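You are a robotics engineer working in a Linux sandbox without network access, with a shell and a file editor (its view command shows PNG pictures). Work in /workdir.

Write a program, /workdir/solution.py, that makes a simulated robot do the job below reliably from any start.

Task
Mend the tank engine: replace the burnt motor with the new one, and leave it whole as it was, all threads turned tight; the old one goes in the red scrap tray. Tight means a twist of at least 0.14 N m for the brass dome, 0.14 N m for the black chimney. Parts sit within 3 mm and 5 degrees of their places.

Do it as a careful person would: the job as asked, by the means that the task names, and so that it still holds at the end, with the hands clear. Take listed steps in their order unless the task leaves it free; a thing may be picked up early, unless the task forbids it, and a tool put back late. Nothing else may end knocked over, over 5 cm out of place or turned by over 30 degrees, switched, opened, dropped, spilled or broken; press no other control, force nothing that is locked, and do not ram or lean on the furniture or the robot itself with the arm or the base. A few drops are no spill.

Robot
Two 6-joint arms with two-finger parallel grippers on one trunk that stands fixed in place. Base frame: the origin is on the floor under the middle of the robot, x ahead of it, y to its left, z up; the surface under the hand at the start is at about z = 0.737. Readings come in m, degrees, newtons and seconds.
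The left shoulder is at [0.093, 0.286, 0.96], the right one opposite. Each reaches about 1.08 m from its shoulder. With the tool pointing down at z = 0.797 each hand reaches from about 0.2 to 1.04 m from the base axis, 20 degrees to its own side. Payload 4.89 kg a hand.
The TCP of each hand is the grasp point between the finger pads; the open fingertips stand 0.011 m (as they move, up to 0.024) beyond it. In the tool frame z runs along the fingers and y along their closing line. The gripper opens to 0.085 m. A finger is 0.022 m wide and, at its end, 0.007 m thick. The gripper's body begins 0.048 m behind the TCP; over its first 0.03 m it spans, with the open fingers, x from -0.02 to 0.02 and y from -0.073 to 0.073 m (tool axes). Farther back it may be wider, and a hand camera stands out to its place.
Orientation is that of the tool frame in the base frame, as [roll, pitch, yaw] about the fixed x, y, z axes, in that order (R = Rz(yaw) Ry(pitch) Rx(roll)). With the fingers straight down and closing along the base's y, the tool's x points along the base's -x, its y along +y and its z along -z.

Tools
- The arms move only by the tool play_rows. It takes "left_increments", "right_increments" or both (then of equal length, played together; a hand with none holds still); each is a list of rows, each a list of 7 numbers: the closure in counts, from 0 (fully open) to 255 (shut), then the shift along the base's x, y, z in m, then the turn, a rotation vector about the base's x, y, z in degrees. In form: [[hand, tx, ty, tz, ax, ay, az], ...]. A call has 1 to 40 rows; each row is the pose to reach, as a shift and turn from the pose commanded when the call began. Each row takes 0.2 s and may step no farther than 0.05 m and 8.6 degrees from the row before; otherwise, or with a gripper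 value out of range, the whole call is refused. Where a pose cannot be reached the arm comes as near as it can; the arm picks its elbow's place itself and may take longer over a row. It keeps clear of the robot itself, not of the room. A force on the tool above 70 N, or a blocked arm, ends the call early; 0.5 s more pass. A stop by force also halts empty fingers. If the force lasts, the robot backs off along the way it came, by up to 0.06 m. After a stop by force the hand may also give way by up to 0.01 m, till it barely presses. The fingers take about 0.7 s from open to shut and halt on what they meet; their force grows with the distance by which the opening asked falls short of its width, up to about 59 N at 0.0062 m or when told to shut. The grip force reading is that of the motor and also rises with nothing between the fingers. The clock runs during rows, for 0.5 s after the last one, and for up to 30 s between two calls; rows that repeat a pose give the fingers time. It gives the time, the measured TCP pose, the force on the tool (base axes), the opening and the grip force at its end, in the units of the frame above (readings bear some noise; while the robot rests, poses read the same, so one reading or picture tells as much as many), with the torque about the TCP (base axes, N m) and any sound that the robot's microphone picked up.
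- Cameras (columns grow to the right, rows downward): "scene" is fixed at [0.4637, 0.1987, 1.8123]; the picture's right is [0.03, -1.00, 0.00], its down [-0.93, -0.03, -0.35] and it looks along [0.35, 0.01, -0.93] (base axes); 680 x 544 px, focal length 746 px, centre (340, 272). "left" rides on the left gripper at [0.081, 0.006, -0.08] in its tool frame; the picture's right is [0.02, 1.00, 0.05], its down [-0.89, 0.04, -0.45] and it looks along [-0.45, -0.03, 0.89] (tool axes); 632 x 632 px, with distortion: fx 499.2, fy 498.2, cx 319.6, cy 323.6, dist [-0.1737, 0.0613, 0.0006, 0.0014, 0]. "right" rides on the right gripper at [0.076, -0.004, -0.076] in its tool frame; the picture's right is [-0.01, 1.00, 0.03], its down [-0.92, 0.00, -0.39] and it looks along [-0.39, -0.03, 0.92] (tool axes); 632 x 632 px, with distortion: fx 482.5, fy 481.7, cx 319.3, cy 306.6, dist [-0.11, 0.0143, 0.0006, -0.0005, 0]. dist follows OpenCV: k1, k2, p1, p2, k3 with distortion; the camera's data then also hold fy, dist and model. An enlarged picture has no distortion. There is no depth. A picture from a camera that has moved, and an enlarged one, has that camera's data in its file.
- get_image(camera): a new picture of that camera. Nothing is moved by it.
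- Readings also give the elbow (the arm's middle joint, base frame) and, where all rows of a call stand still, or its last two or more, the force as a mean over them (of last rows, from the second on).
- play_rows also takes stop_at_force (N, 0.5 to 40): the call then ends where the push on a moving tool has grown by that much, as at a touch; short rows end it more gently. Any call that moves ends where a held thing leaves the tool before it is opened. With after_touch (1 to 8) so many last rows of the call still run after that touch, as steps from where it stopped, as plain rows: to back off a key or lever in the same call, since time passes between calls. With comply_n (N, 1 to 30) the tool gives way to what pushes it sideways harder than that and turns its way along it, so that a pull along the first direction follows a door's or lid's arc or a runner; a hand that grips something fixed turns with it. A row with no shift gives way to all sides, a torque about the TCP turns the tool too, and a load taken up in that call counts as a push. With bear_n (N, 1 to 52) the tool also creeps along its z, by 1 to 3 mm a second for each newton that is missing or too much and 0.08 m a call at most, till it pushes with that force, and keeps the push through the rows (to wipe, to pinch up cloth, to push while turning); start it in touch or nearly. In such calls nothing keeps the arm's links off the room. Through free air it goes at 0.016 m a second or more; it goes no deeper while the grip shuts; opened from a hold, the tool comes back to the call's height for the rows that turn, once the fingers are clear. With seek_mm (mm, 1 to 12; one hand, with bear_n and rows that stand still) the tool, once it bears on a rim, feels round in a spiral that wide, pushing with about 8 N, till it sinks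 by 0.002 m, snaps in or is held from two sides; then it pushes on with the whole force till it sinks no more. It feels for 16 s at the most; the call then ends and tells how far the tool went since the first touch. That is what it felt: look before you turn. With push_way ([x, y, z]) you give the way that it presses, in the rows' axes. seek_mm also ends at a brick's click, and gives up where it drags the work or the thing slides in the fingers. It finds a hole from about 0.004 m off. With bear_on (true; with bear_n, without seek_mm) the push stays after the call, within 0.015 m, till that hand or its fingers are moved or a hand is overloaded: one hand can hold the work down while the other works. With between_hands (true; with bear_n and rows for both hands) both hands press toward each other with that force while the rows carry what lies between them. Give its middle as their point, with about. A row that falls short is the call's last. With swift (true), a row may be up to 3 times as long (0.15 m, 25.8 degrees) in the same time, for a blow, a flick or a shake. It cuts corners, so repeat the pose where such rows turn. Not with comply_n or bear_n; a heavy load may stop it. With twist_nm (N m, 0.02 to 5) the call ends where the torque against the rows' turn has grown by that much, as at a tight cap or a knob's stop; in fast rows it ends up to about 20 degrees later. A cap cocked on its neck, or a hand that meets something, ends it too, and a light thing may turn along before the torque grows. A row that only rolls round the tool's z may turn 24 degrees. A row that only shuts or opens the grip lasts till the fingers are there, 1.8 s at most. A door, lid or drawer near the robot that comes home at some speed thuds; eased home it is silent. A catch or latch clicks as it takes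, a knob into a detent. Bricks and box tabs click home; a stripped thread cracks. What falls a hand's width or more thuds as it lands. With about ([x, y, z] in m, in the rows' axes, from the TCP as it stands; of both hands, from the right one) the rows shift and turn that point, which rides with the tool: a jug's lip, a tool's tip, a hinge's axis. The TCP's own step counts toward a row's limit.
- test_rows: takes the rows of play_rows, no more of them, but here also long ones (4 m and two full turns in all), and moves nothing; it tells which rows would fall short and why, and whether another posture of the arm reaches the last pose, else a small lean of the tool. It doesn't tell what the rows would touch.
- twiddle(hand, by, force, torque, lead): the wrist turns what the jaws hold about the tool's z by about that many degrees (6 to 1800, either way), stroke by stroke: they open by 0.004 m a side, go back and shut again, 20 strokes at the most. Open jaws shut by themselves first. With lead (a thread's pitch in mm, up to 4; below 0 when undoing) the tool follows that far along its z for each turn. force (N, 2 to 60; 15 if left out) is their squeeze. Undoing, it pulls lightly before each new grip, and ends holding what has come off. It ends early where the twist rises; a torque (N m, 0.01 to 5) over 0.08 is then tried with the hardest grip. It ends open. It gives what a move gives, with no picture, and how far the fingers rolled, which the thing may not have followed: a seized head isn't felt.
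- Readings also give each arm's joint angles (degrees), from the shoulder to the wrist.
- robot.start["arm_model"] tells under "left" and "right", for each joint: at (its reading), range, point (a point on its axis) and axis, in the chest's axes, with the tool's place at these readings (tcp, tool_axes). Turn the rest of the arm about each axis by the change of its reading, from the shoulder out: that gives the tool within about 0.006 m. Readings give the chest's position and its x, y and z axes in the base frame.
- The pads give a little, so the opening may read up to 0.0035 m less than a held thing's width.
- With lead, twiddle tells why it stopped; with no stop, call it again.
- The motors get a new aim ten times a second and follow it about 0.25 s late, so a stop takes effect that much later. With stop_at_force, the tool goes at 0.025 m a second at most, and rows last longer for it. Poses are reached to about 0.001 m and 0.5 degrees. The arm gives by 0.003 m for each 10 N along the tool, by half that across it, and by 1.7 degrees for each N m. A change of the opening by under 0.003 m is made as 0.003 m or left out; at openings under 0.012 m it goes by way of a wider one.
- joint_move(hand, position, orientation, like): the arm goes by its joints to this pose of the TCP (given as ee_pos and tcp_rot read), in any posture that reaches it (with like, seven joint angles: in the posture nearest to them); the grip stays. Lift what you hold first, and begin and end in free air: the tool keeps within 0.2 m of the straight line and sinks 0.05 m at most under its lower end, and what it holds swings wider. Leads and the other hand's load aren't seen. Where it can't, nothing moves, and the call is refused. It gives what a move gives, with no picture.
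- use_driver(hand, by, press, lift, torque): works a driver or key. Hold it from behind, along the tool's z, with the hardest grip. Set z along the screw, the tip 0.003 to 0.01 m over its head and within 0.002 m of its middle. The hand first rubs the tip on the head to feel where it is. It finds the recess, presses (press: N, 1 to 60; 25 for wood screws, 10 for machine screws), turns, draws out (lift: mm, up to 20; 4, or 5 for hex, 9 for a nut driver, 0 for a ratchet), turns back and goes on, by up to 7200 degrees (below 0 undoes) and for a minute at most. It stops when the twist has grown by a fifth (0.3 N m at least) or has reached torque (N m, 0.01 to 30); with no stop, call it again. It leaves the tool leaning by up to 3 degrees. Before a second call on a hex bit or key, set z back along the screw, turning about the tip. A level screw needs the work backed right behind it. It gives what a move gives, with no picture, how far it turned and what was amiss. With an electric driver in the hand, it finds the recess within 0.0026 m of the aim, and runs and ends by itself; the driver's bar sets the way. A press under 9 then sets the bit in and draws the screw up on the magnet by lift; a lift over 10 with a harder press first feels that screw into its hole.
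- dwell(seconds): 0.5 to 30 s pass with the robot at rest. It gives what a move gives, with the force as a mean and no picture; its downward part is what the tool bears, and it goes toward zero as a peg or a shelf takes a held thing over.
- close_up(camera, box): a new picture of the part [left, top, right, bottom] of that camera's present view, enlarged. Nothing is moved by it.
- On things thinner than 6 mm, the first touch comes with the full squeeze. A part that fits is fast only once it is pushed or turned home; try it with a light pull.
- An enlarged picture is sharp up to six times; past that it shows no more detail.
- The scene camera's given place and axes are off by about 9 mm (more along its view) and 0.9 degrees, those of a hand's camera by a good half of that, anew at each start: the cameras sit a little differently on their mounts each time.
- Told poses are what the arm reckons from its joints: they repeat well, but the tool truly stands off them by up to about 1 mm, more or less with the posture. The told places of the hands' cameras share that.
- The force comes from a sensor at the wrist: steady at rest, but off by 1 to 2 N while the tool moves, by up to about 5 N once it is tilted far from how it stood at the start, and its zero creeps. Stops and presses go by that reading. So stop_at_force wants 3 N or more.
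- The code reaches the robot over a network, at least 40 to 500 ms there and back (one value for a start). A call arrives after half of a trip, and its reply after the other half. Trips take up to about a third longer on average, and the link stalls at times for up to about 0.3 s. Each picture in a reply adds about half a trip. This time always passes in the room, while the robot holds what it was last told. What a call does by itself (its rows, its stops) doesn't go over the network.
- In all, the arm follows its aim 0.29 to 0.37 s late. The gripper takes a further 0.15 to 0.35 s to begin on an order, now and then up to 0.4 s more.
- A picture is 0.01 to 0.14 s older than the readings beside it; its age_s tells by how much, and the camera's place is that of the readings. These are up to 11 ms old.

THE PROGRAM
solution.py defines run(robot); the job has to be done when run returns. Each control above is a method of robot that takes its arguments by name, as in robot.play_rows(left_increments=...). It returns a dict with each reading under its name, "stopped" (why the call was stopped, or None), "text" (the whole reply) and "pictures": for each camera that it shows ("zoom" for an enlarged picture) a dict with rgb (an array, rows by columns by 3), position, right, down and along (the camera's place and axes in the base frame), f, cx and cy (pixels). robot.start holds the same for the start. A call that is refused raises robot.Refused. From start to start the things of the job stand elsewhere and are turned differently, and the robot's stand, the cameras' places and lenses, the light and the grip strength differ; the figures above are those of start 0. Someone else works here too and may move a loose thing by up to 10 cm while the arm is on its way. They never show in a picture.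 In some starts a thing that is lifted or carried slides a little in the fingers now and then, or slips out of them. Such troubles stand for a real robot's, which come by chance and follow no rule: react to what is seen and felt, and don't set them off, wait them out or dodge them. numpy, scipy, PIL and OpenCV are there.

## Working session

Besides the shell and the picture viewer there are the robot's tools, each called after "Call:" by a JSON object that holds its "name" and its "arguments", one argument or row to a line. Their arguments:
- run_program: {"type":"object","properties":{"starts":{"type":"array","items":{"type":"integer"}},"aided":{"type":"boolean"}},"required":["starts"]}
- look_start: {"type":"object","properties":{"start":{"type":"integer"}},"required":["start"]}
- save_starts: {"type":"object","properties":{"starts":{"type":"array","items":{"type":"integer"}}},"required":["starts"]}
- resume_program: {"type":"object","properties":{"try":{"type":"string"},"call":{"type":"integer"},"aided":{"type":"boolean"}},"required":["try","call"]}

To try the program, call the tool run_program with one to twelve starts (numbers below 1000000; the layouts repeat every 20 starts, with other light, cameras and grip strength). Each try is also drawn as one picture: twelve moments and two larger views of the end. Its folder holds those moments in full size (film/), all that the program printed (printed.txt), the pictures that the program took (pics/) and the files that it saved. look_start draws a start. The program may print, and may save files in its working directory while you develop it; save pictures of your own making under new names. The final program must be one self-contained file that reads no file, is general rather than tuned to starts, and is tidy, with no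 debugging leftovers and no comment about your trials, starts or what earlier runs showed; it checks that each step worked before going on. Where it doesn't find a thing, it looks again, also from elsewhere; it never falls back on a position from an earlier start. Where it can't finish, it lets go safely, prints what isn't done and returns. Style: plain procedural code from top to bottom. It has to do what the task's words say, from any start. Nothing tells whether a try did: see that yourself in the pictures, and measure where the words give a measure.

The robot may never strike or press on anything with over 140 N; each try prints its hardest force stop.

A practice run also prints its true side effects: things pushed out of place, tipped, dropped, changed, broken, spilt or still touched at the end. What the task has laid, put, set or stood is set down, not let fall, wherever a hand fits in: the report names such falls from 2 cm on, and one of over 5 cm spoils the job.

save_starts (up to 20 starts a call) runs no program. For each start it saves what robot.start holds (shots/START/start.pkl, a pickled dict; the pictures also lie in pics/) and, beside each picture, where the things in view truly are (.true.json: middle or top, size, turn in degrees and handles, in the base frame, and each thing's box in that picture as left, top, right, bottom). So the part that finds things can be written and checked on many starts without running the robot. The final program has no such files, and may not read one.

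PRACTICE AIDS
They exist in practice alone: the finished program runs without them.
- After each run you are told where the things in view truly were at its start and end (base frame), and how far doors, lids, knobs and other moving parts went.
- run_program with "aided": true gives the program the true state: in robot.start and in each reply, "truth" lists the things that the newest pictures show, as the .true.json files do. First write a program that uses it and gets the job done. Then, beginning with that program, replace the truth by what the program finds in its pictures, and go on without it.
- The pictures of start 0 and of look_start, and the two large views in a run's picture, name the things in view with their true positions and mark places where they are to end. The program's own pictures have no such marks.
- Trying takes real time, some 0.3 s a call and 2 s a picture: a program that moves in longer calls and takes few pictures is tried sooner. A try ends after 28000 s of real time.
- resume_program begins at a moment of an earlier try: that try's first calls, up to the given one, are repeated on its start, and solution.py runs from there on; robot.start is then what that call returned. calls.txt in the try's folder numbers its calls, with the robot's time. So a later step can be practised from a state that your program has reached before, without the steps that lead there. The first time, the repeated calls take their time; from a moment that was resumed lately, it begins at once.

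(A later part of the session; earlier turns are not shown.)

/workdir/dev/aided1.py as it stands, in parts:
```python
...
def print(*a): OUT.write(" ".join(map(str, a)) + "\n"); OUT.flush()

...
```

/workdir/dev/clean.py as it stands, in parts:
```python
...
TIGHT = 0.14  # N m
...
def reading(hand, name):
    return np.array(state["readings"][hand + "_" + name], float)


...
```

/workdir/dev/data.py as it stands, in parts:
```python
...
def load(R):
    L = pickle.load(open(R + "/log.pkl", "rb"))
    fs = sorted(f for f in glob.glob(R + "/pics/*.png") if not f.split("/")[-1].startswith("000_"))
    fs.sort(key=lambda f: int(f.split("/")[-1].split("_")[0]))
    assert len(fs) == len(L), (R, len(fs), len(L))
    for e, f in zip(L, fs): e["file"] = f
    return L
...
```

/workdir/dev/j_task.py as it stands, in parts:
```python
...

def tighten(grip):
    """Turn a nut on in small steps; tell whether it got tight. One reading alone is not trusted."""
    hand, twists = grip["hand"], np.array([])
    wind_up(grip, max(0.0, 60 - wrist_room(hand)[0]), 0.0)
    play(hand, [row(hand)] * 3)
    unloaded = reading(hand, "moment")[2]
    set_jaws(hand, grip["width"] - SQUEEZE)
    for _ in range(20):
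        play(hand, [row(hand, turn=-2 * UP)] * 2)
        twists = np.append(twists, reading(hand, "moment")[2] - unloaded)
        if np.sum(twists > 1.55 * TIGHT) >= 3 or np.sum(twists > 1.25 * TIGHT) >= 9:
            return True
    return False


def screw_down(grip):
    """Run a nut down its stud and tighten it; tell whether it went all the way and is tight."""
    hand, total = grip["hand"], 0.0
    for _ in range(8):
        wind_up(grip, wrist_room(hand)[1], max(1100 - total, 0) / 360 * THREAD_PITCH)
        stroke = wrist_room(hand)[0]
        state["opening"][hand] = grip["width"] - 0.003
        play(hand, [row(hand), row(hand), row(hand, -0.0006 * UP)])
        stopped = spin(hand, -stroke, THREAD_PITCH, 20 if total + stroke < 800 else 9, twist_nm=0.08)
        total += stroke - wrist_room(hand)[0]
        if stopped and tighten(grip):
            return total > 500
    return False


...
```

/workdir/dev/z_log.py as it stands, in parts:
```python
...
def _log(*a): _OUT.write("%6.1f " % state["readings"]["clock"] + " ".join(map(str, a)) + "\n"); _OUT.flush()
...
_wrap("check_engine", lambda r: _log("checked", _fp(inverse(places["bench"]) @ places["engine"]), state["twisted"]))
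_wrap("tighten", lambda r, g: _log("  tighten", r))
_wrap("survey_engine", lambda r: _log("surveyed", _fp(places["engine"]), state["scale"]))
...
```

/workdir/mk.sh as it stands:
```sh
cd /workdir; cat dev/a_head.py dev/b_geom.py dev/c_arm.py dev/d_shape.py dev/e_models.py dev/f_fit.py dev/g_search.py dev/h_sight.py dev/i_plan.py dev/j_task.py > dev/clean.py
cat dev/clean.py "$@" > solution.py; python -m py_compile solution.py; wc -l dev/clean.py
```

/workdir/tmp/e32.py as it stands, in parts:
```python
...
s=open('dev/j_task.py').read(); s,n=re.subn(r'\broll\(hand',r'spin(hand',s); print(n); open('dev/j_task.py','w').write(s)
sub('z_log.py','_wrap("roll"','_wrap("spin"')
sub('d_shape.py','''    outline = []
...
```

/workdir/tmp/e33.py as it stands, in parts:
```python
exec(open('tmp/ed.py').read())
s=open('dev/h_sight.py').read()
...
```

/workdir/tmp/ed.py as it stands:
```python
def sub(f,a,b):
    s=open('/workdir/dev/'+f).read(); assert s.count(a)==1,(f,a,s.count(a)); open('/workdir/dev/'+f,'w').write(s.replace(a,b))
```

```bash
cd /workdir && cat > tmp/t40.py <<'E'
import pickle,sys,numpy as np
run=sys.argv[1]; t0,t1=float(sys.argv[2]),float(sys.argv[3])
C=pickle.load(open('runs/%s/calls.pkl'%run,'rb'))
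for c in C:
    if t0<=c['clock']<=t1:
        h=c['hand']
        print('%7.1f n%2d cl%3d rz%7.1f'%(c['clock'],len(c['rows']),c['rows'][-1][0],c['rows'][-1][6]),'yaw %.1f'%c[h+'_tcp_rot'][2],'pos',np.round(np.array(c[h+'_ee_pos'])*1000,1),'F',c[h+'_force'],'M',c[h+'_moment'],'w',c[h+'_gripper_width'],'g',c[h+'_grip_force'],c['stopped'] and 'STOP' or '')
E
python tmp/t40.py 021_start103 590 680; echo; python tmp/t40.py 021_start103 965 1042;  echo; python tmp/t40.py 021_start103 1148 1185
```

```text
  592.8 n39 cl197 rz -340.0 yaw 151.3 pos [ 770.8 -121.6  885.4] F [0.0, 0.7, 0.2] M [-0.07, 0.06, -0.12] w 0.0221 g 18.7 STOP
  594.7 n 2 cl149 rz    0.0 yaw 151.3 pos [ 770.8 -121.6  885.4] F [0.5, 0.5, -0.2] M [-0.07, 0.08, 0.01] w 0.0352 g 0.1 
  596.1 n 2 cl149 rz    0.0 yaw 151.3 pos [ 771.5 -122.8  885.3] F [0.4, 0.5, -0.3] M [-0.07, 0.06, 0.01] w 0.0352 g 0.0 
  597.5 n 2 cl149 rz    0.0 yaw 151.3 pos [ 772.4 -121.9  886.4] F [0.5, 0.6, -0.3] M [-0.08, 0.06, 0.01] w 0.0352 g 0.0 
  599.0 n 3 cl149 rz    0.0 yaw 151.3 pos [ 772.3 -121.9  886.3] F [0.3, 0.8, 0.0] M [-0.11, 0.04, 0.0] w 0.0352 g 0.0 
  600.6 n 1 cl215 rz    0.0 yaw 151.3 pos [ 772.2 -122.1  886.4] F [-0.1, 0.0, -0.1] M [-0.03, 0.04, -0.01] w 0.0221 g 29.6 
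  602.0 n 2 cl215 rz   -2.0 yaw 149.3 pos [ 772.2 -122.1  886.4] F [0.3, 0.7, -0.1] M [-0.15, 0.05, 0.14] w 0.0221 g 29.9 
  603.4 n 2 cl215 rz   -2.0 yaw 147.5 pos [ 772.1 -122.1  886.4] F [0.1, 0.5, -0.4] M [-0.1, 0.0, 0.16] w 0.0221 g 29.8 
  604.7 n 2 cl215 rz   -2.0 yaw 145.7 pos [ 772.1 -122.1  886.4] F [0.4, 0.5, 0.1] M [-0.07, 0.07, 0.16] w 0.0221 g 30.4 
  606.1 n 2 cl215 rz   -2.0 yaw 143.6 pos [ 772.  -122.2  886.3] F [0.4, 0.4, -0.2] M [-0.13, 0.09, 0.18] w 0.0221 g 29.5 
  607.5 n 2 cl215 rz   -2.0 yaw 141.8 pos [ 772.  -122.2  886.3] F [-0.1, 0.3, -0.3] M [-0.02, -0.01, 0.17] w 0.0221 g 30.3 
  608.8 n 2 cl215 rz   -2.0 yaw 139.5 pos [ 772.  -122.2  886.3] F [0.2, 0.3, 0.1] M [-0.05, 0.08, 0.2] w 0.0221 g 30.5 
  610.2 n 2 cl215 rz   -2.0 yaw 137.7 pos [ 772.  -122.2  886.3] F [0.4, 0.0, 0.1] M [0.01, 0.01, 0.17] w 0.0221 g 30.6 
  611.6 n 2 cl215 rz   -2.0 yaw 135.6 pos [ 771.9 -122.2  886.3] F [0.6, 0.5, -0.2] M [-0.09, 0.05, 0.2] w 0.0221 g 30.5 
  612.9 n 2 cl215 rz   -2.0 yaw 133.8 pos [ 771.9 -122.2  886.3] F [0.2, 0.4, -0.1] M [-0.12, 0.09, 0.15] w 0.0221 g 30.7 
  614.3 n 2 cl215 rz   -2.0 yaw 131.8 pos [ 771.9 -122.3  886.3] F [0.0, 0.7, -0.2] M [-0.15, 0.06, 0.15] w 0.0221 g 30.5 
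  615.9 n 2 cl215 rz   -2.0 yaw 129.7 pos [ 771.9 -122.2  886.3] F [0.3, 0.3, -0.2] M [-0.05, 0.03, 0.16] w 0.0221 g 30.6 
  617.2 n 2 cl215 rz   -2.0 yaw 127.5 pos [ 771.9 -122.2  886.3] F [0.3, 0.6, -0.4] M [-0.06, 0.01, 0.17] w 0.0221 g 31.0 
  618.6 n 2 cl215 rz   -2.0 yaw 125.6 pos [ 771.9 -122.2  886.3] F [0.2, 0.5, 0.0] M [-0.1, 0.06, 0.11] w 0.0221 g 30.6 
  619.9 n 2 cl215 rz   -2.0 yaw 123.8 pos [ 771.8 -122.1  886.3] F [0.7, 0.7, -0.2] M [-0.11, 0.1, 0.14] w 0.0221 g 30.8 
  621.3 n 2 cl215 rz   -2.0 yaw 121.6 pos [ 771.8 -122.1  886.2] F [0.3, 0.3, -0.2] M [-0.07, 0.03, 0.11] w 0.0221 g 30.3 
  622.7 n 2 cl215 rz   -2.0 yaw 119.7 pos [ 771.8 -122.1  886.2] F [0.7, 0.7, -0.1] M [-0.1, 0.08, 0.11] w 0.0221 g 30.4 
  624.0 n 2 cl215 rz   -2.0 yaw 117.6 pos [ 771.7 -122.1  886.2] F [0.4, 0.5, 0.1] M [-0.04, 0.02, 0.07] w 0.0221 g 30.2 
  625.4 n 2 cl215 rz   -2.0 yaw 115.7 pos [ 771.7 -122.1  886.2] F [0.2, 0.4, 0.0] M [-0.04, 0.05, 0.06] w 0.0221 g 30.3 
  626.8 n 2 cl215 rz   -2.0 yaw 113.8 pos [ 771.7 -122.1  886.2] F [0.3, 0.6, -0.1] M [-0.07, 0.08, 0.09] w 0.0221 g 30.2 
  628.1 n 2 cl215 rz   -2.0 yaw 111.8 pos [ 771.9 -122.   886.2] F [-1.9, -1.2, -0.2] M [-0.15, 0.08, 0.16] w 0.0221 g 30.2 
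  631.9 n12 cl149 rz  250.9 yaw 2.4 pos [ 772.1 -121.9  885.8] F [0.3, 0.4, -0.2] M [-0.03, 0.04, 0.02] w 0.0352 g 0.1 
  633.3 n 2 cl149 rz   -0.0 yaw 2.2 pos [ 771.  -122.8  885.3] F [0.3, 0.4, -0.2] M [-0.06, 0.05, 0.0] w 0.0352 g 0.2 
  634.7 n 2 cl149 rz    0.2 yaw 2.2 pos [ 772.3 -121.9  885.9] F [0.3, 0.5, -0.1] M [-0.06, 0.05, 0.01] w 0.0352 g 0.0 
  636.6 n 3 cl197 rz    0.0 yaw 2.2 pos [ 772.3 -121.8  885.8] F [0.4, 0.5, -0.3] M [-0.01, 0.06, 0.02] w 0.0221 g 18.4 
  638.2 n39 cl197 rz -339.5 yaw -5.6 pos [ 772.3 -121.9  885.7] F [0.2, 0.2, 0.1] M [-0.04, 0.05, -0.12] w 0.0221 g 17.5 STOP
  640.2 n 2 cl149 rz    0.0 yaw -5.5 pos [ 772.3 -121.9  885.8] F [0.3, 0.3, 0.0] M [-0.02, 0.03, 0.0] w 0.0352 g 0.2 
  641.5 n 2 cl149 rz   -0.0 yaw -5.5 pos [ 771.3 -122.4  885.8] F [0.5, 0.5, 0.1] M [-0.05, 0.09, 0.0] w 0.0352 g 0.1 
  642.9 n 2 cl149 rz   -0.0 yaw -5.5 pos [ 771.5 -121.6  885. ] F [0.8, 0.7, -0.1] M [-0.07, 0.13, 0.01] w 0.0352 g 0.0 
  644.5 n 3 cl149 rz    0.0 yaw -5.5 pos [ 771.6 -121.6  885. ] F [0.8, 0.4, 0.3] M [-0.04, 0.1, 0.01] w 0.0352 g 0.1 
  646.2 n 1 cl215 rz    0.0 yaw -5.5 pos [ 771.6 -121.6  885. ] F [0.9, 0.7, -0.2] M [-0.13, 0.1, 0.02] w 0.0216 g 29.9 
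  647.6 n 2 cl215 rz   -2.0 yaw -6.7 pos [ 771.6 -121.6  885. ] F [0.5, 0.3, 0.0] M [-0.09, 0.05, 0.19] w 0.0221 g 29.9 
  649.0 n 2 cl215 rz   -2.0 yaw -9.0 pos [ 771.5 -121.6  885. ] F [0.6, 0.4, 0.0] M [-0.13, 0.05, 0.22] w 0.0221 g 29.8 
  650.3 n 2 cl215 rz   -2.0 yaw -10.7 pos [ 771.5 -121.6  885. ] F [0.5, 0.4, 0.0] M [-0.15, 0.06, 0.23] w 0.0221 g 30.4 
  651.7 n 2 cl215 rz   -2.0 yaw -13.2 pos [ 771.5 -121.6  884.9] F [0.2, 0.5, -0.1] M [-0.08, -0.01, 0.11] w 0.0221 g 30.6 
  653.1 n 2 cl215 rz   -2.0 yaw -15.1 pos [ 771.6 -121.7  884.9] F [0.3, 0.2, 0.1] M [-0.07, 0.05, 0.13] w 0.0221 g 30.6 
  654.4 n 2 cl215 rz   -2.0 yaw -17.0 pos [ 771.5 -121.7  884.9] F [0.5, 0.6, -0.1] M [-0.12, 0.04, 0.09] w 0.0221 g 30.8 
  655.8 n 2 cl215 rz   -2.0 yaw -19.1 pos [ 771.5 -121.7  884.9] F [0.4, 0.4, -0.2] M [-0.09, 0.05, 0.1] w 0.0221 g 30.5 
  657.2 n 2 cl215 rz   -2.0 yaw -21.0 pos [ 771.5 -121.6  884.9] F [0.5, 0.1, 0.1] M [-0.03, 0.06, 0.07] w 0.0221 g 30.9 
  658.5 n 2 cl215 rz   -2.0 yaw -23.1 pos [ 771.5 -121.6  884.9] F [0.3, 0.2, 0.1] M [-0.01, 0.04, 0.07] w 0.0221 g 30.9 
  659.9 n 2 cl215 rz   -2.0 yaw -25.1 pos [ 771.5 -121.6  884.8] F [0.4, 0.6, 0.1] M [-0.08, 0.06, 0.01] w 0.0221 g 31.3 
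  661.3 n 2 cl215 rz   -2.0 yaw -27.1 pos [ 771.5 -121.6  884.8] F [0.5, 0.8, 0.1] M [-0.11, 0.08, 0.01] w 0.0221 g 31.0 
  662.6 n 2 cl215 rz   -2.0 yaw -29.2 pos [ 771.5 -121.6  884.8] F [0.5, 0.3, 0.2] M [-0.07, 0.05, 0.01] w 0.0221 g 30.7 
  664.0 n 2 cl215 rz   -2.0 yaw -31.3 pos [ 771.4 -121.6  884.8] F [0.2, 0.6, 0.3] M [-0.09, 0.03, 0.03] w 0.0221 g 30.7 
  665.4 n 2 cl215 rz   -2.0 yaw -33.5 pos [ 771.4 -121.6  884.8] F [0.5, 1.1, -0.1] M [-0.16, 0.06, -0.04] w 0.0221 g 30.6 
  666.8 n 2 cl215 rz   -2.0 yaw -35.1 pos [ 771.4 -121.5  884.8] F [0.1, 0.5, 0.3] M [-0.09, 0.02, -0.04] w 0.0221 g 30.0 
  668.1 n 2 cl215 rz   -2.0 yaw -37.1 pos [ 771.4 -121.5  884.8] F [0.4, 0.4, -0.1] M [-0.07, 0.05, 0.09] w 0.0221 g 30.0 
  669.5 n 2 cl215 rz   -2.0 yaw -39.0 pos [ 771.4 -121.5  884.7] F [0.3, 0.5, 0.2] M [-0.1, 0.02, 0.11] w 0.0221 g 29.9 
  671.0 n 2 cl215 rz   -2.0 yaw -40.8 pos [ 771.4 -121.5  884.7] F [0.1, 0.8, -0.2] M [-0.11, 0.03, 0.12] w 0.0221 g 30.1 
  672.4 n 2 cl215 rz   -2.0 yaw -43.0 pos [ 771.3 -121.4  884.7] F [0.4, 1.0, -0.2] M [-0.13, 0.05, 0.15] w 0.0221 g 30.2 
  673.7 n 2 cl215 rz   -2.0 yaw -44.9 pos [ 771.3 -121.4  884.7] F [0.7, 0.2, -0.2] M [-0.06, 0.06, 0.09] w 0.0221 g 30.3 
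  675.9 n 4 cl149 rz   47.8 yaw 2.5 pos [ 771.8 -122.1  884.6] F [0.6, 0.8, 0.0] M [-0.11, 0.09, 0.0] w 0.0352 g 0.2 
  677.3 n 2 cl149 rz    0.0 yaw 2.4 pos [ 771.1 -121.5  885.7] F [0.2, 0.7, -0.2] M [-0.09, 0.03, 0.01] w 0.0352 g 0.1 
  678.6 n 2 cl149 rz    0.1 yaw 2.4 pos [ 771.6 -122.4  885.5] F [0.1, 0.6, 0.0] M [-0.08, 0.03, 0.01] w 0.0352 g 0.0 

  967.5 n39 cl197 rz -340.0 yaw 140.2 pos [ 771.6 -121.1  884.9] F [-0.1, 0.7, 0.7] M [-0.07, -0.01, -0.13] w 0.0221 g 18.1 STOP
  969.3 n 2 cl149 rz    0.0 yaw 140.9 pos [ 771.7 -121.   884.9] F [-0.2, 0.4, 0.4] M [-0.04, -0.03, 0.0] w 0.0352 g 0.1 
  970.7 n 2 cl149 rz    0.0 yaw 140.9 pos [ 772.3 -121.4  886.2] F [0.0, 0.4, 0.1] M [-0.07, 0.01, -0.01] w 0.0352 g 0.0 
  972.0 n 2 cl149 rz   -0.0 yaw 140.9 pos [ 771.9 -121.7  885. ] F [0.1, 0.5, 0.3] M [-0.05, 0.02, -0.01] w 0.0352 g 0.2 
  973.6 n 3 cl149 rz    0.0 yaw 140.9 pos [ 772.  -121.7  885.1] F [0.1, 0.5, 0.1] M [-0.07, 0.02, -0.02] w 0.0352 g 0.1 
  976.0 n 1 cl215 rz    0.0 yaw 140.9 pos [ 771.6 -122.   885.1] F [0.4, 0.4, 0.5] M [-0.02, 0.03, 0.0] w 0.0221 g 30.5 
  977.4 n 2 cl215 rz   -2.0 yaw 139.0 pos [ 771.5 -122.   885.1] F [0.1, 0.2, 0.2] M [-0.07, 0.03, 0.09] w 0.0221 g 29.7 
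  978.7 n 2 cl215 rz   -2.0 yaw 137.1 pos [ 771.5 -122.   885.1] F [0.7, 0.4, 0.4] M [-0.04, 0.06, 0.13] w 0.0221 g 29.7 
  980.1 n 2 cl215 rz   -2.0 yaw 135.1 pos [ 771.5 -121.9  885.1] F [0.3, 0.3, 0.5] M [-0.08, 0.09, 0.11] w 0.0221 g 29.7 
  981.5 n 2 cl215 rz   -2.0 yaw 132.9 pos [ 771.5 -121.9  885.1] F [0.1, 0.0, 0.5] M [0.02, 0.04, 0.14] w 0.0221 g 29.8 
  982.8 n 2 cl215 rz   -2.0 yaw 131.1 pos [ 771.5 -121.9  885.1] F [0.5, -0.2, 0.3] M [0.05, 0.02, 0.19] w 0.0221 g 29.6 
  984.2 n 2 cl215 rz   -2.0 yaw 129.2 pos [ 771.4 -121.9  885.1] F [0.5, 0.1, 0.5] M [-0.04, 0.03, 0.2] w 0.0221 g 29.5 
  985.6 n 2 cl215 rz   -2.0 yaw 127.1 pos [ 771.4 -121.9  885.1] F [-0.1, 0.2, 0.2] M [-0.04, 0.02, 0.19] w 0.0221 g 30.2 
  986.9 n 2 cl215 rz   -2.0 yaw 125.1 pos [ 771.4 -121.8  885.1] F [-0.1, 0.1, 0.5] M [-0.04, 0.01, 0.18] w 0.0221 g 30.3 
  988.3 n 2 cl215 rz   -2.0 yaw 123.2 pos [ 771.2 -121.6  885.1] F [0.3, 0.4, 0.2] M [-0.03, 0.0, 0.18] w 0.0221 g 30.2 
  989.6 n 2 cl215 rz   -2.0 yaw 120.9 pos [ 771.2 -121.5  885.1] F [0.3, 0.5, 0.4] M [-0.05, 0.01, 0.18] w 0.0221 g 30.2 
  991.0 n 2 cl215 rz   -2.0 yaw 119.0 pos [ 771.2 -121.5  885.1] F [0.2, 0.4, 0.2] M [-0.05, 0.03, 0.16] w 0.0221 g 30.5 
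  992.4 n 2 cl215 rz   -2.0 yaw 117.0 pos [ 771.2 -121.5  885.1] F [0.1, 0.2, 0.7] M [-0.07, 0.09, 0.15] w 0.0221 g 30.6 
  993.7 n 2 cl215 rz   -2.0 yaw 115.1 pos [ 771.2 -121.4  885.1] F [0.4, 0.2, 0.6] M [-0.03, 0.06, 0.13] w 0.0221 g 30.4 
  995.1 n 2 cl215 rz   -2.0 yaw 113.1 pos [ 771.3 -121.8  885.1] F [0.0, 0.7, 0.6] M [-0.09, 0.1, 0.08] w 0.0221 g 30.9 
  996.5 n 2 cl215 rz   -2.0 yaw 110.8 pos [ 771.3 -121.8  885. ] F [0.1, 0.2, 0.6] M [-0.03, 0.06, 0.13] w 0.0221 g 31.0 
  997.8 n 2 cl215 rz   -2.0 yaw 108.9 pos [ 771.3 -121.7  885. ] F [-0.1, 0.5, 0.4] M [-0.05, -0.01, 0.1] w 0.0221 g 30.3 
  999.2 n 2 cl215 rz   -2.0 yaw 106.8 pos [ 771.3 -121.7  885. ] F [0.1, 0.4, 0.2] M [-0.07, 0.01, 0.07] w 0.0221 g 29.7 
 1000.6 n 2 cl215 rz   -2.0 yaw 104.8 pos [ 771.3 -121.7  885. ] F [0.0, 0.1, 0.5] M [-0.02, 0.01, 0.04] w 0.0221 g 30.0 
 1001.9 n 2 cl215 rz   -2.0 yaw 102.8 pos [ 771.2 -121.7  885. ] F [0.2, 0.5, 0.4] M [-0.09, 0.08, 0.06] w 0.0221 g 28.7 
 1003.3 n 2 cl215 rz   -2.0 yaw 100.8 pos [ 771.2 -121.6  885. ] F [0.2, 0.3, 0.4] M [-0.02, -0.01, 0.1] w 0.0221 g 30.0 
 1007.3 n13 cl149 rz  261.9 yaw 2.7 pos [ 772.  -121.9  885.6] F [0.0, 0.0, 0.2] M [-0.01, 0.01, 0.01] w 0.0352 g 0.1 
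 1008.6 n 2 cl149 rz   -0.0 yaw 2.6 pos [ 771.7 -121.8  885.5] F [0.1, 0.2, 0.1] M [-0.02, 0.03, 0.0] w 0.0352 g 0.1 
 1010.0 n 2 cl149 rz    0.1 yaw 2.6 pos [ 771.8 -121.9  885.6] F [0.1, 0.2, 0.1] M [-0.02, 0.03, -0.01] w 0.0352 g 0.1 
 1012.0 n 3 cl197 rz    0.0 yaw 2.6 pos [ 771.7 -121.7  885.6] F [-0.2, 0.1, 2.4] M [0.0, 0.05, 0.0] w 0.0221 g 18.8 
 1013.4 n39 cl197 rz -339.9 yaw -1.0 pos [ 771.4 -121.9  884.7] F [-0.2, 0.1, 0.1] M [-0.02, 0.0, -0.09] w 0.0221 g 19.3 STOP
 1015.2 n 2 cl149 rz    0.0 yaw -0.9 pos [ 771.4 -121.9  884.7] F [-0.1, 0.3, 0.2] M [-0.03, -0.01, 0.0] w 0.0357 g 0.1 
 1016.8 n 2 cl149 rz   -0.0 yaw -0.9 pos [ 772.2 -121.2  885.9] F [0.2, 0.0, 0.3] M [0.01, 0.05, -0.01] w 0.0357 g 0.1 
 1018.1 n 2 cl149 rz   -0.0 yaw -0.9 pos [ 772.  -122.4  885.6] F [0.0, 0.4, 0.5] M [-0.05, 0.01, -0.02] w 0.0357 g 0.1 
 1019.7 n 3 cl149 rz    0.0 yaw -0.9 pos [ 772.  -122.3  885.6] F [0.0, 0.4, 0.6] M [-0.06, 0.02, -0.02] w 0.0357 g 0.1 
 1022.1 n 1 cl215 rz    0.0 yaw -0.9 pos [ 772.  -122.   885.7] F [0.4, 0.7, 0.6] M [-0.06, 0.05, -0.01] w 0.0221 g 37.5 
 1023.4 n 2 cl215 rz   -2.0 yaw -2.7 pos [ 772.  -122.1  885.6] F [0.2, -0.2, 0.4] M [-0.05, 0.0, 0.09] w 0.0221 g 36.5 
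 1024.8 n 2 cl215 rz   -2.0 yaw -4.6 pos [ 772.  -122.1  885.6] F [0.4, 0.2, 0.3] M [-0.09, 0.03, 0.06] w 0.0221 g 37.0 
 1026.2 n 2 cl215 rz   -2.0 yaw -6.8 pos [ 772.  -122.1  885.6] F [0.3, 0.6, 0.2] M [-0.12, 0.06, 0.09] w 0.0221 g 36.7 
 1027.5 n 2 cl215 rz   -2.0 yaw -8.9 pos [ 772.  -122.1  885.6] F [0.3, 0.1, 0.3] M [-0.05, 0.05, 0.07] w 0.0221 g 36.9 
 1028.9 n 2 cl215 rz   -2.0 yaw -10.9 pos [ 772.  -122.1  885.6] F [0.2, 0.1, 0.0] M [-0.01, 0.06, 0.08] w 0.0221 g 36.6 
 1030.3 n 2 cl215 rz   -2.0 yaw -12.8 pos [ 772.1 -122.2  885.6] F [0.3, -0.2, 0.1] M [0.03, 0.08, 0.04] w 0.0221 g 36.1 
 1031.6 n 2 cl215 rz   -2.0 yaw -14.9 pos [ 772.1 -122.2  885.6] F [0.3, 0.1, 0.3] M [-0.07, 0.03, 0.01] w 0.0221 g 36.8 
 1033.0 n 2 cl215 rz   -2.0 yaw -17.0 pos [ 772.1 -122.2  885.5] F [0.2, -0.1, 0.4] M [-0.03, 0.02, 0.06] w 0.0221 g 36.1 
 1034.4 n 2 cl215 rz   -2.0 yaw -18.5 pos [ 772.1 -122.3  885.5] F [0.4, -0.3, 0.2] M [-0.02, 0.04, 0.11] w 0.0221 g 36.6 
 1035.7 n 2 cl215 rz   -2.0 yaw -20.5 pos [ 772.1 -122.3  885.5] F [0.3, -0.2, 0.1] M [-0.01, 0.08, 0.15] w 0.0221 g 36.1 
 1037.1 n 2 cl215 rz   -2.0 yaw -22.5 pos [ 772.  -122.2  885.5] F [0.4, 0.1, 0.0] M [-0.05, 0.09, 0.2] w 0.0221 g 36.1 
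 1038.5 n 2 cl215 rz   -2.0 yaw -24.7 pos [ 772.  -122.3  885.5] F [0.0, -0.2, 0.3] M [0.04, 0.0, 0.2] w 0.0221 g 36.5 
 1040.0 n 2 cl215 rz   -2.0 yaw -26.5 pos [ 772.  -122.3  885.5] F [0.3, 0.1, 0.1] M [-0.1, 0.08, 0.25] w 0.0221 g 36.8 
 1041.5 n 1 cl128 rz    0.0 yaw -27.1 pos [ 771.9 -122.3  885.5] F [0.1, 0.4, -0.2] M [-0.06, 0.03, 0.0] w 0.0421 g 0.1 

 1149.0 n39 cl201 rz -339.6 yaw 143.8 pos [ 758.7 -200.6  896.3] F [2.2, 1.5, 0.6] M [-0.09, 0.0, -0.07] w 0.0205 g 17.3 STOP
 1150.9 n 2 cl153 rz    0.0 yaw 144.3 pos [ 759.1 -200.6  895.9] F [0.3, 0.4, 0.5] M [-0.06, 0.05, 0.01] w 0.0345 g 0.1 
 1152.3 n 2 cl153 rz   -0.0 yaw 144.3 pos [ 758.1 -201.3  897. ] F [0.2, 0.1, 0.1] M [0.0, 0.05, -0.01] w 0.0345 g 0.0 
 1153.7 n 2 cl153 rz    0.0 yaw 144.3 pos [ 758.2 -200.2  896. ] F [0.3, 0.3, 0.5] M [-0.05, 0.05, 0.0] w 0.0345 g 0.0 
 1155.2 n 3 cl153 rz    0.0 yaw 144.3 pos [ 758.2 -200.2  896. ] F [0.5, 0.1, 0.3] M [-0.03, 0.08, 0.0] w 0.0345 g 0.0 
 1156.8 n 1 cl219 rz    0.0 yaw 144.3 pos [ 758.2 -200.2  896.1] F [0.5, 0.3, 0.5] M [-0.01, 0.07, 0.0] w 0.0205 g 29.4 
 1158.2 n 2 cl219 rz   -2.0 yaw 142.4 pos [ 758.2 -200.2  896.1] F [0.3, 0.1, 0.3] M [0.02, 0.06, 0.05] w 0.0205 g 29.4 
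 1159.5 n 2 cl219 rz   -2.0 yaw 140.5 pos [ 758.2 -200.2  896.1] F [0.9, 0.4, 0.3] M [-0.06, 0.09, 0.12] w 0.0205 g 29.4 
 1160.9 n 2 cl219 rz   -2.0 yaw 138.6 pos [ 758.3 -200.1  896.1] F [0.2, 0.4, 0.2] M [-0.05, 0.0, 0.11] w 0.0205 g 29.3 
 1162.3 n 2 cl219 rz   -2.0 yaw 136.6 pos [ 758.3 -200.1  896.1] F [0.3, 0.3, 0.4] M [-0.07, 0.05, 0.15] w 0.0205 g 29.5 
 1163.7 n 2 cl219 rz   -2.0 yaw 134.5 pos [ 758.3 -200.1  896.1] F [0.3, 0.2, 0.4] M [-0.05, 0.04, 0.21] w 0.0205 g 29.5 
 1165.1 n 2 cl219 rz   -2.0 yaw 132.8 pos [ 758.3 -200.   896.1] F [0.0, -0.1, 0.4] M [0.01, 0.04, 0.21] w 0.0205 g 28.8 
 1166.4 n 2 cl219 rz   -2.0 yaw 130.5 pos [ 758.4 -200.   896.1] F [0.1, 0.4, 0.4] M [-0.05, 0.06, 0.25] w 0.0205 g 29.2 
 1167.8 n 2 cl219 rz   -2.0 yaw 128.7 pos [ 758.4 -199.9  896. ] F [0.2, 0.2, 0.5] M [-0.01, 0.03, 0.22] w 0.0207 g 29.5 
 1169.2 n 2 cl219 rz   -2.0 yaw 126.8 pos [ 758.4 -199.9  896. ] F [0.2, 0.1, 0.4] M [-0.01, 0.0, 0.2] w 0.0207 g 29.4 
 1170.5 n 2 cl219 rz   -2.0 yaw 124.5 pos [ 758.4 -199.8  896. ] F [0.8, 0.7, 0.4] M [-0.1, 0.1, 0.21] w 0.0207 g 30.0 
 1171.9 n 2 cl219 rz   -2.0 yaw 122.7 pos [ 758.4 -199.8  896. ] F [0.5, 0.2, 0.5] M [-0.02, 0.05, 0.18] w 0.0207 g 30.2 
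 1173.3 n 2 cl219 rz   -2.0 yaw 120.4 pos [ 758.5 -199.8  896. ] F [0.3, 0.5, 0.3] M [-0.05, 0.05, 0.17] w 0.0207 g 30.1 
 1174.6 n 2 cl219 rz   -2.0 yaw 118.7 pos [ 758.2 -199.6  895.9] F [2.5, 2.1, 0.3] M [0.04, -0.02, 0.17] w 0.0207 g 29.8 
 1176.0 n 2 cl219 rz   -2.0 yaw 116.4 pos [ 758.4 -199.8  895.8] F [2.2, 2.4, 0.4] M [-0.03, 0.0, 0.13] w 0.0207 g 29.9 
 1177.4 n 2 cl219 rz   -2.0 yaw 114.5 pos [ 758.6 -199.8  895.8] F [1.7, 0.5, 0.7] M [-0.01, 0.06, 0.09] w 0.0207 g 29.5 
 1178.7 n 2 cl219 rz   -2.0 yaw 112.6 pos [ 758.2 -199.7  895.8] F [2.6, 2.1, 0.5] M [-0.01, 0.05, 0.1] w 0.0207 g 29.3 
 1180.1 n 2 cl219 rz   -2.0 yaw 110.5 pos [ 758.6 -199.5  895.8] F [1.5, 1.1, 0.2] M [-0.04, 0.04, 0.15] w 0.0207 g 29.6 
 1181.5 n 2 cl219 rz   -2.0 yaw 108.7 pos [ 758.3 -199.4  895.8] F [2.7, 2.4, 0.3] M [0.02, 0.0, 0.19] w 0.0205 g 29.7 
 1182.8 n 2 cl219 rz   -2.0 yaw 106.6 pos [ 758.3 -199.7  895.8] F [2.2, 2.2, 0.1] M [-0.03, -0.01, 0.18] w 0.0205 g 29.0 
 1184.6 n 1 cl132 rz    0.0 yaw 106.0 pos [ 758.3 -199.7  895.8] F [-0.2, 0.2, 0.4] M [-0.05, -0.01, -0.01] w 0.0412 g 0.0 
```

```bash
cd /workdir && cat > tmp/t41.py <<'E'
import pickle,sys,glob,numpy as np,collections
for d in sorted(glob.glob('runs/0*')):
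    try: C=pickle.load(open(d+'/calls.pkl','rb'))
    except Exception as e: continue
    g=collections.defaultdict(list)
    for c in C:
        h=c.get('hand')
        if not h: continue
        if 0.019<c[h+'_gripper_width']<0.025 and c[h+'_grip_force']>5:
            g[c['rows'][-1][0]].append(c[h+'_grip_force'])
    print(d[5:],{k:'%.0f-%.0f'%(np.percentile(v,10),max(v)) for k,v in sorted(g.items())})
E
python tmp/t41.py | awk 'NR%4==0 || /021_|255/' | cut -c1-200 | tail -60
```

```text
010_start16 {}
010_start3 {}
010_start9 {}
011_start59 {}
013_start43 {197: '19-20', 201: '18-19', 210: '32-35', 215: '33-40', 219: '31-41', 221: '33-36'}
013_start52 {197: '12-18', 201: '13-18', 210: '53-66', 215: '53-66', 219: '58-67', 221: '55-59'}
013_start57 {193: '23-25', 197: '16-17', 211: '83-85', 215: '83-84', 217: '72-73'}
014_start47 {192: '17-28', 196: '14-25', 210: '94-96', 214: '87-94', 217: '78-81'}
016_start50 {196: '33-35', 200: '18-26', 208: '75-91', 214: '77-92', 218: '88-93', 220: '79-79'}
016_start62 {207: '41-52', 213: '42-51', 217: '51-52', 219: '43-44'}
016_start66 {194: '18-23', 198: '16-19', 212: '86-88', 216: '64-69', 218: '76-86'}
017_start41 {207: '88-89', 212: '87-89', 217: '87-90'}
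017_start54 {208: '56-69', 214: '57-69', 218: '68-70', 220: '61-62'}
017_start62 {213: '42-51'}
018_start45 {194: '19-20', 198: '18-19', 212: '27-34', 216: '33-34', 218: '28-30'}
018_start52 {215: '66-66', 219: '59-67', 221: '55-55'}
018_start62 {195: '19-21', 199: '17-20', 207: '51-51', 213: '41-52', 217: '50-52', 219: '43-46'}
019_start70 {196: '18-20', 200: '17-18', 208: '33-39', 214: '32-40', 218: '38-40', 220: '34-34'}
019_start74 {196: '19-26', 200: '14-20', 208: '55-66', 214: '53-66', 218: '65-67', 220: '56-58'}
019_start79 {197: '14-21', 201: '15-18', 209: '64-71', 215: '61-72', 219: '60-65', 221: '66-72'}
020_start83 {197: '16-25', 201: '16-18', 209: '82-83', 215: '82-83', 219: '83-84', 221: '68-73'}
020_start87 {192: '16-19', 196: '17-19', 210: '63-64', 214: '63-64', 216: '53-55'}
020_start99 {197: '21-29', 201: '15-22', 210: '62-65', 215: '76-77', 219: '77-78', 221: '62-67'}
021_start103 {197: '18-19', 201: '17-19', 209: '31-32', 215: '30-38', 219: '29-30', 221: '31-32'}
021_start118 {197: '17-21', 201: '17-21', 209: '30-36', 215: '29-36', 219: '28-36', 221: '31-33'}
021_start83 {197: '15-24', 201: '16-22', 209: '68-83', 215: '82-83', 219: '83-84', 221: '67-72'}
021_start87 {192: '17-20', 196: '17-19', 210: '52-64', 214: '63-64', 216: '53-54'}
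021_start88 {195: '17-23', 199: '13-24', 207: '73-74', 213: '71-75', 217: '66-72', 219: '79-82'}
021_start89 {195: '19-19', 199: '17-18', 208: '26-28', 213: '27-33', 217: '32-33', 219: '28-28'}
021_start90 {196: '17-17', 200: '17-21', 208: '37-44', 214: '36-44', 218: '43-44', 220: '37-38'}
021_start91 {196: '23-28', 200: '18-20', 208: '93-95', 214: '93-94', 218: '91-96', 220: '83-94'}
021_start93 {195: '17-21', 199: '20-21', 207: '28-34', 213: '28-35', 217: '27-28', 219: '29-30'}
021_start94 {195: '15-17', 199: '16-17', 208: '49-50', 213: '43-44', 217: '39-44', 219: '48-56'}
021_start95 {197: '16-21', 201: '16-21', 210: '34-36', 215: '35-43', 219: '42-43', 221: '34-38'}
021_start96 {195: '17-27', 199: '18-20', 207: '77-94', 213: '93-95', 217: '90-96', 219: '80-84'}
```

```bash
cd /workdir && cat tmp/ed.py && cat mk.sh && python - <<'E'
exec(open('tmp/ed.py').read())
sub('j_task.py' if False else 'dev/j_task.py','''def tighten(grip):
    """Turn a nut on in small steps; tell whether it got tight. One reading alone is not trusted."""
    hand, twists = grip["hand"], np.array([])
''','''def times_over(twists, margin):
    """How many readings exceed a tight nut's twist by this factor. One reading alone is not trusted."""
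    return np.sum(np.array(twists) > margin * TIGHT)


def tighten(grip, twists):
    """Turn a nut on in small steps, adding to the list of twists felt; tell whether it is clearly tight."""
    hand = grip["hand"]
''')
E
grep -n "def tighten" -A3 dev/j_task.py
```

```text
def sub(f,a,b):
    s=open('/workdir/dev/'+f).read(); assert s.count(a)==1,(f,a,s.count(a)); open('/workdir/dev/'+f,'w').write(s.replace(a,b))
cd /workdir; cat dev/a_head.py dev/b_geom.py dev/c_arm.py dev/d_shape.py dev/e_models.py dev/f_fit.py dev/g_search.py dev/h_sight.py dev/i_plan.py dev/j_task.py > dev/clean.py
cat dev/clean.py "$@" > solution.py; python -m py_compile solution.py; wc -l dev/clean.py
49:def tighten(grip):
50-    """Turn a nut on in small steps; tell whether it got tight. One reading alone is not trusted."""
51-    hand, twists = grip["hand"], np.array([])
52-    wind_up(grip, max(0.0, 60 - wrist_room(hand)[0]), 0.0)Traceback (most recent call last):
  File "<stdin>", line 2, in <module>
  File "<string>", line 2, in sub
FileNotFoundError: [Errno 2] No such file or directory: '/workdir/dev/dev/j_task.py'
```

```bash
cd /workdir && python - <<'E'
exec(open('tmp/ed.py').read())
sub('j_task.py','''def tighten(grip):
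    """Turn a nut on in small steps; tell whether it got tight. One reading alone is not trusted."""
    hand, twists = grip["hand"], np.array([])
''','''def times_over(twists, margin):
    """How many readings exceed a tight nut's twist by this factor. One reading alone is not trusted."""
    return np.sum(np.array(twists) > margin * TIGHT)


def tighten(grip, twists):
    """Turn a nut on in small steps, adding to the list of twists felt; tell whether it is clearly tight."""
    hand = grip["hand"]
''')
sub('j_task.py','''        twists = np.append(twists, reading(hand, "moment")[2] - unloaded)
        if np.sum(twists > 1.55 * TIGHT) >= 3 or np.sum(twists > 1.25 * TIGHT) >= 9:
''','''        twists.append(reading(hand, "moment")[2] - unloaded)
        if times_over(twists, 1.55) >= 3 or times_over(twists, 1.25) >= 9:
''')
sub('j_task.py','''    """Run a nut down its stud and tighten it; tell whether it went all the way and is tight."""
    hand, total = grip["hand"], 0.0
''','''    """Run a nut down its stud and tighten it; tell whether it went all the way and is tight."""
    hand, total, twists = grip["hand"], 0.0, []
''')
sub('j_task.py','''        if stopped and tighten(grip):
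            return total > 500
    return False
''','''        if (stopped or total > 1500) and tighten(grip, twists):
            return total > 500
    return total > 500 and times_over(twists, 1.1) >= 6
''')
sub('z_log.py','lambda r, g: _log("  tighten", r)','lambda r, g, t: _log("  tighten", r, np.round(sorted(t)[-9:], 2))')
E
sh mk.sh dev/z_log.py && python tmp/lint.py; grep -n "twist" dev/summ.py
```

```text
1512 dev/clean.py
unused top: {'run'}
clear_hands unused set() undefined {'trouble'} shadows set()
run unused set() undefined {'trouble'} shadows set()
['mount', 'opening', 'readings', 'robot', 'safe height', 'scale', 'tight', 'told mount', 'twisted'] ['height', 'seat', 'way', 'width']
27:    print(R[5:],L[-1].split()[0],'twist',' '.join(tw),'seat',' '.join(x for i,x in enumerate(seat) if i==0 or x!=seat[i-1]),'slid' if sl else '',' '.join(sl))
```

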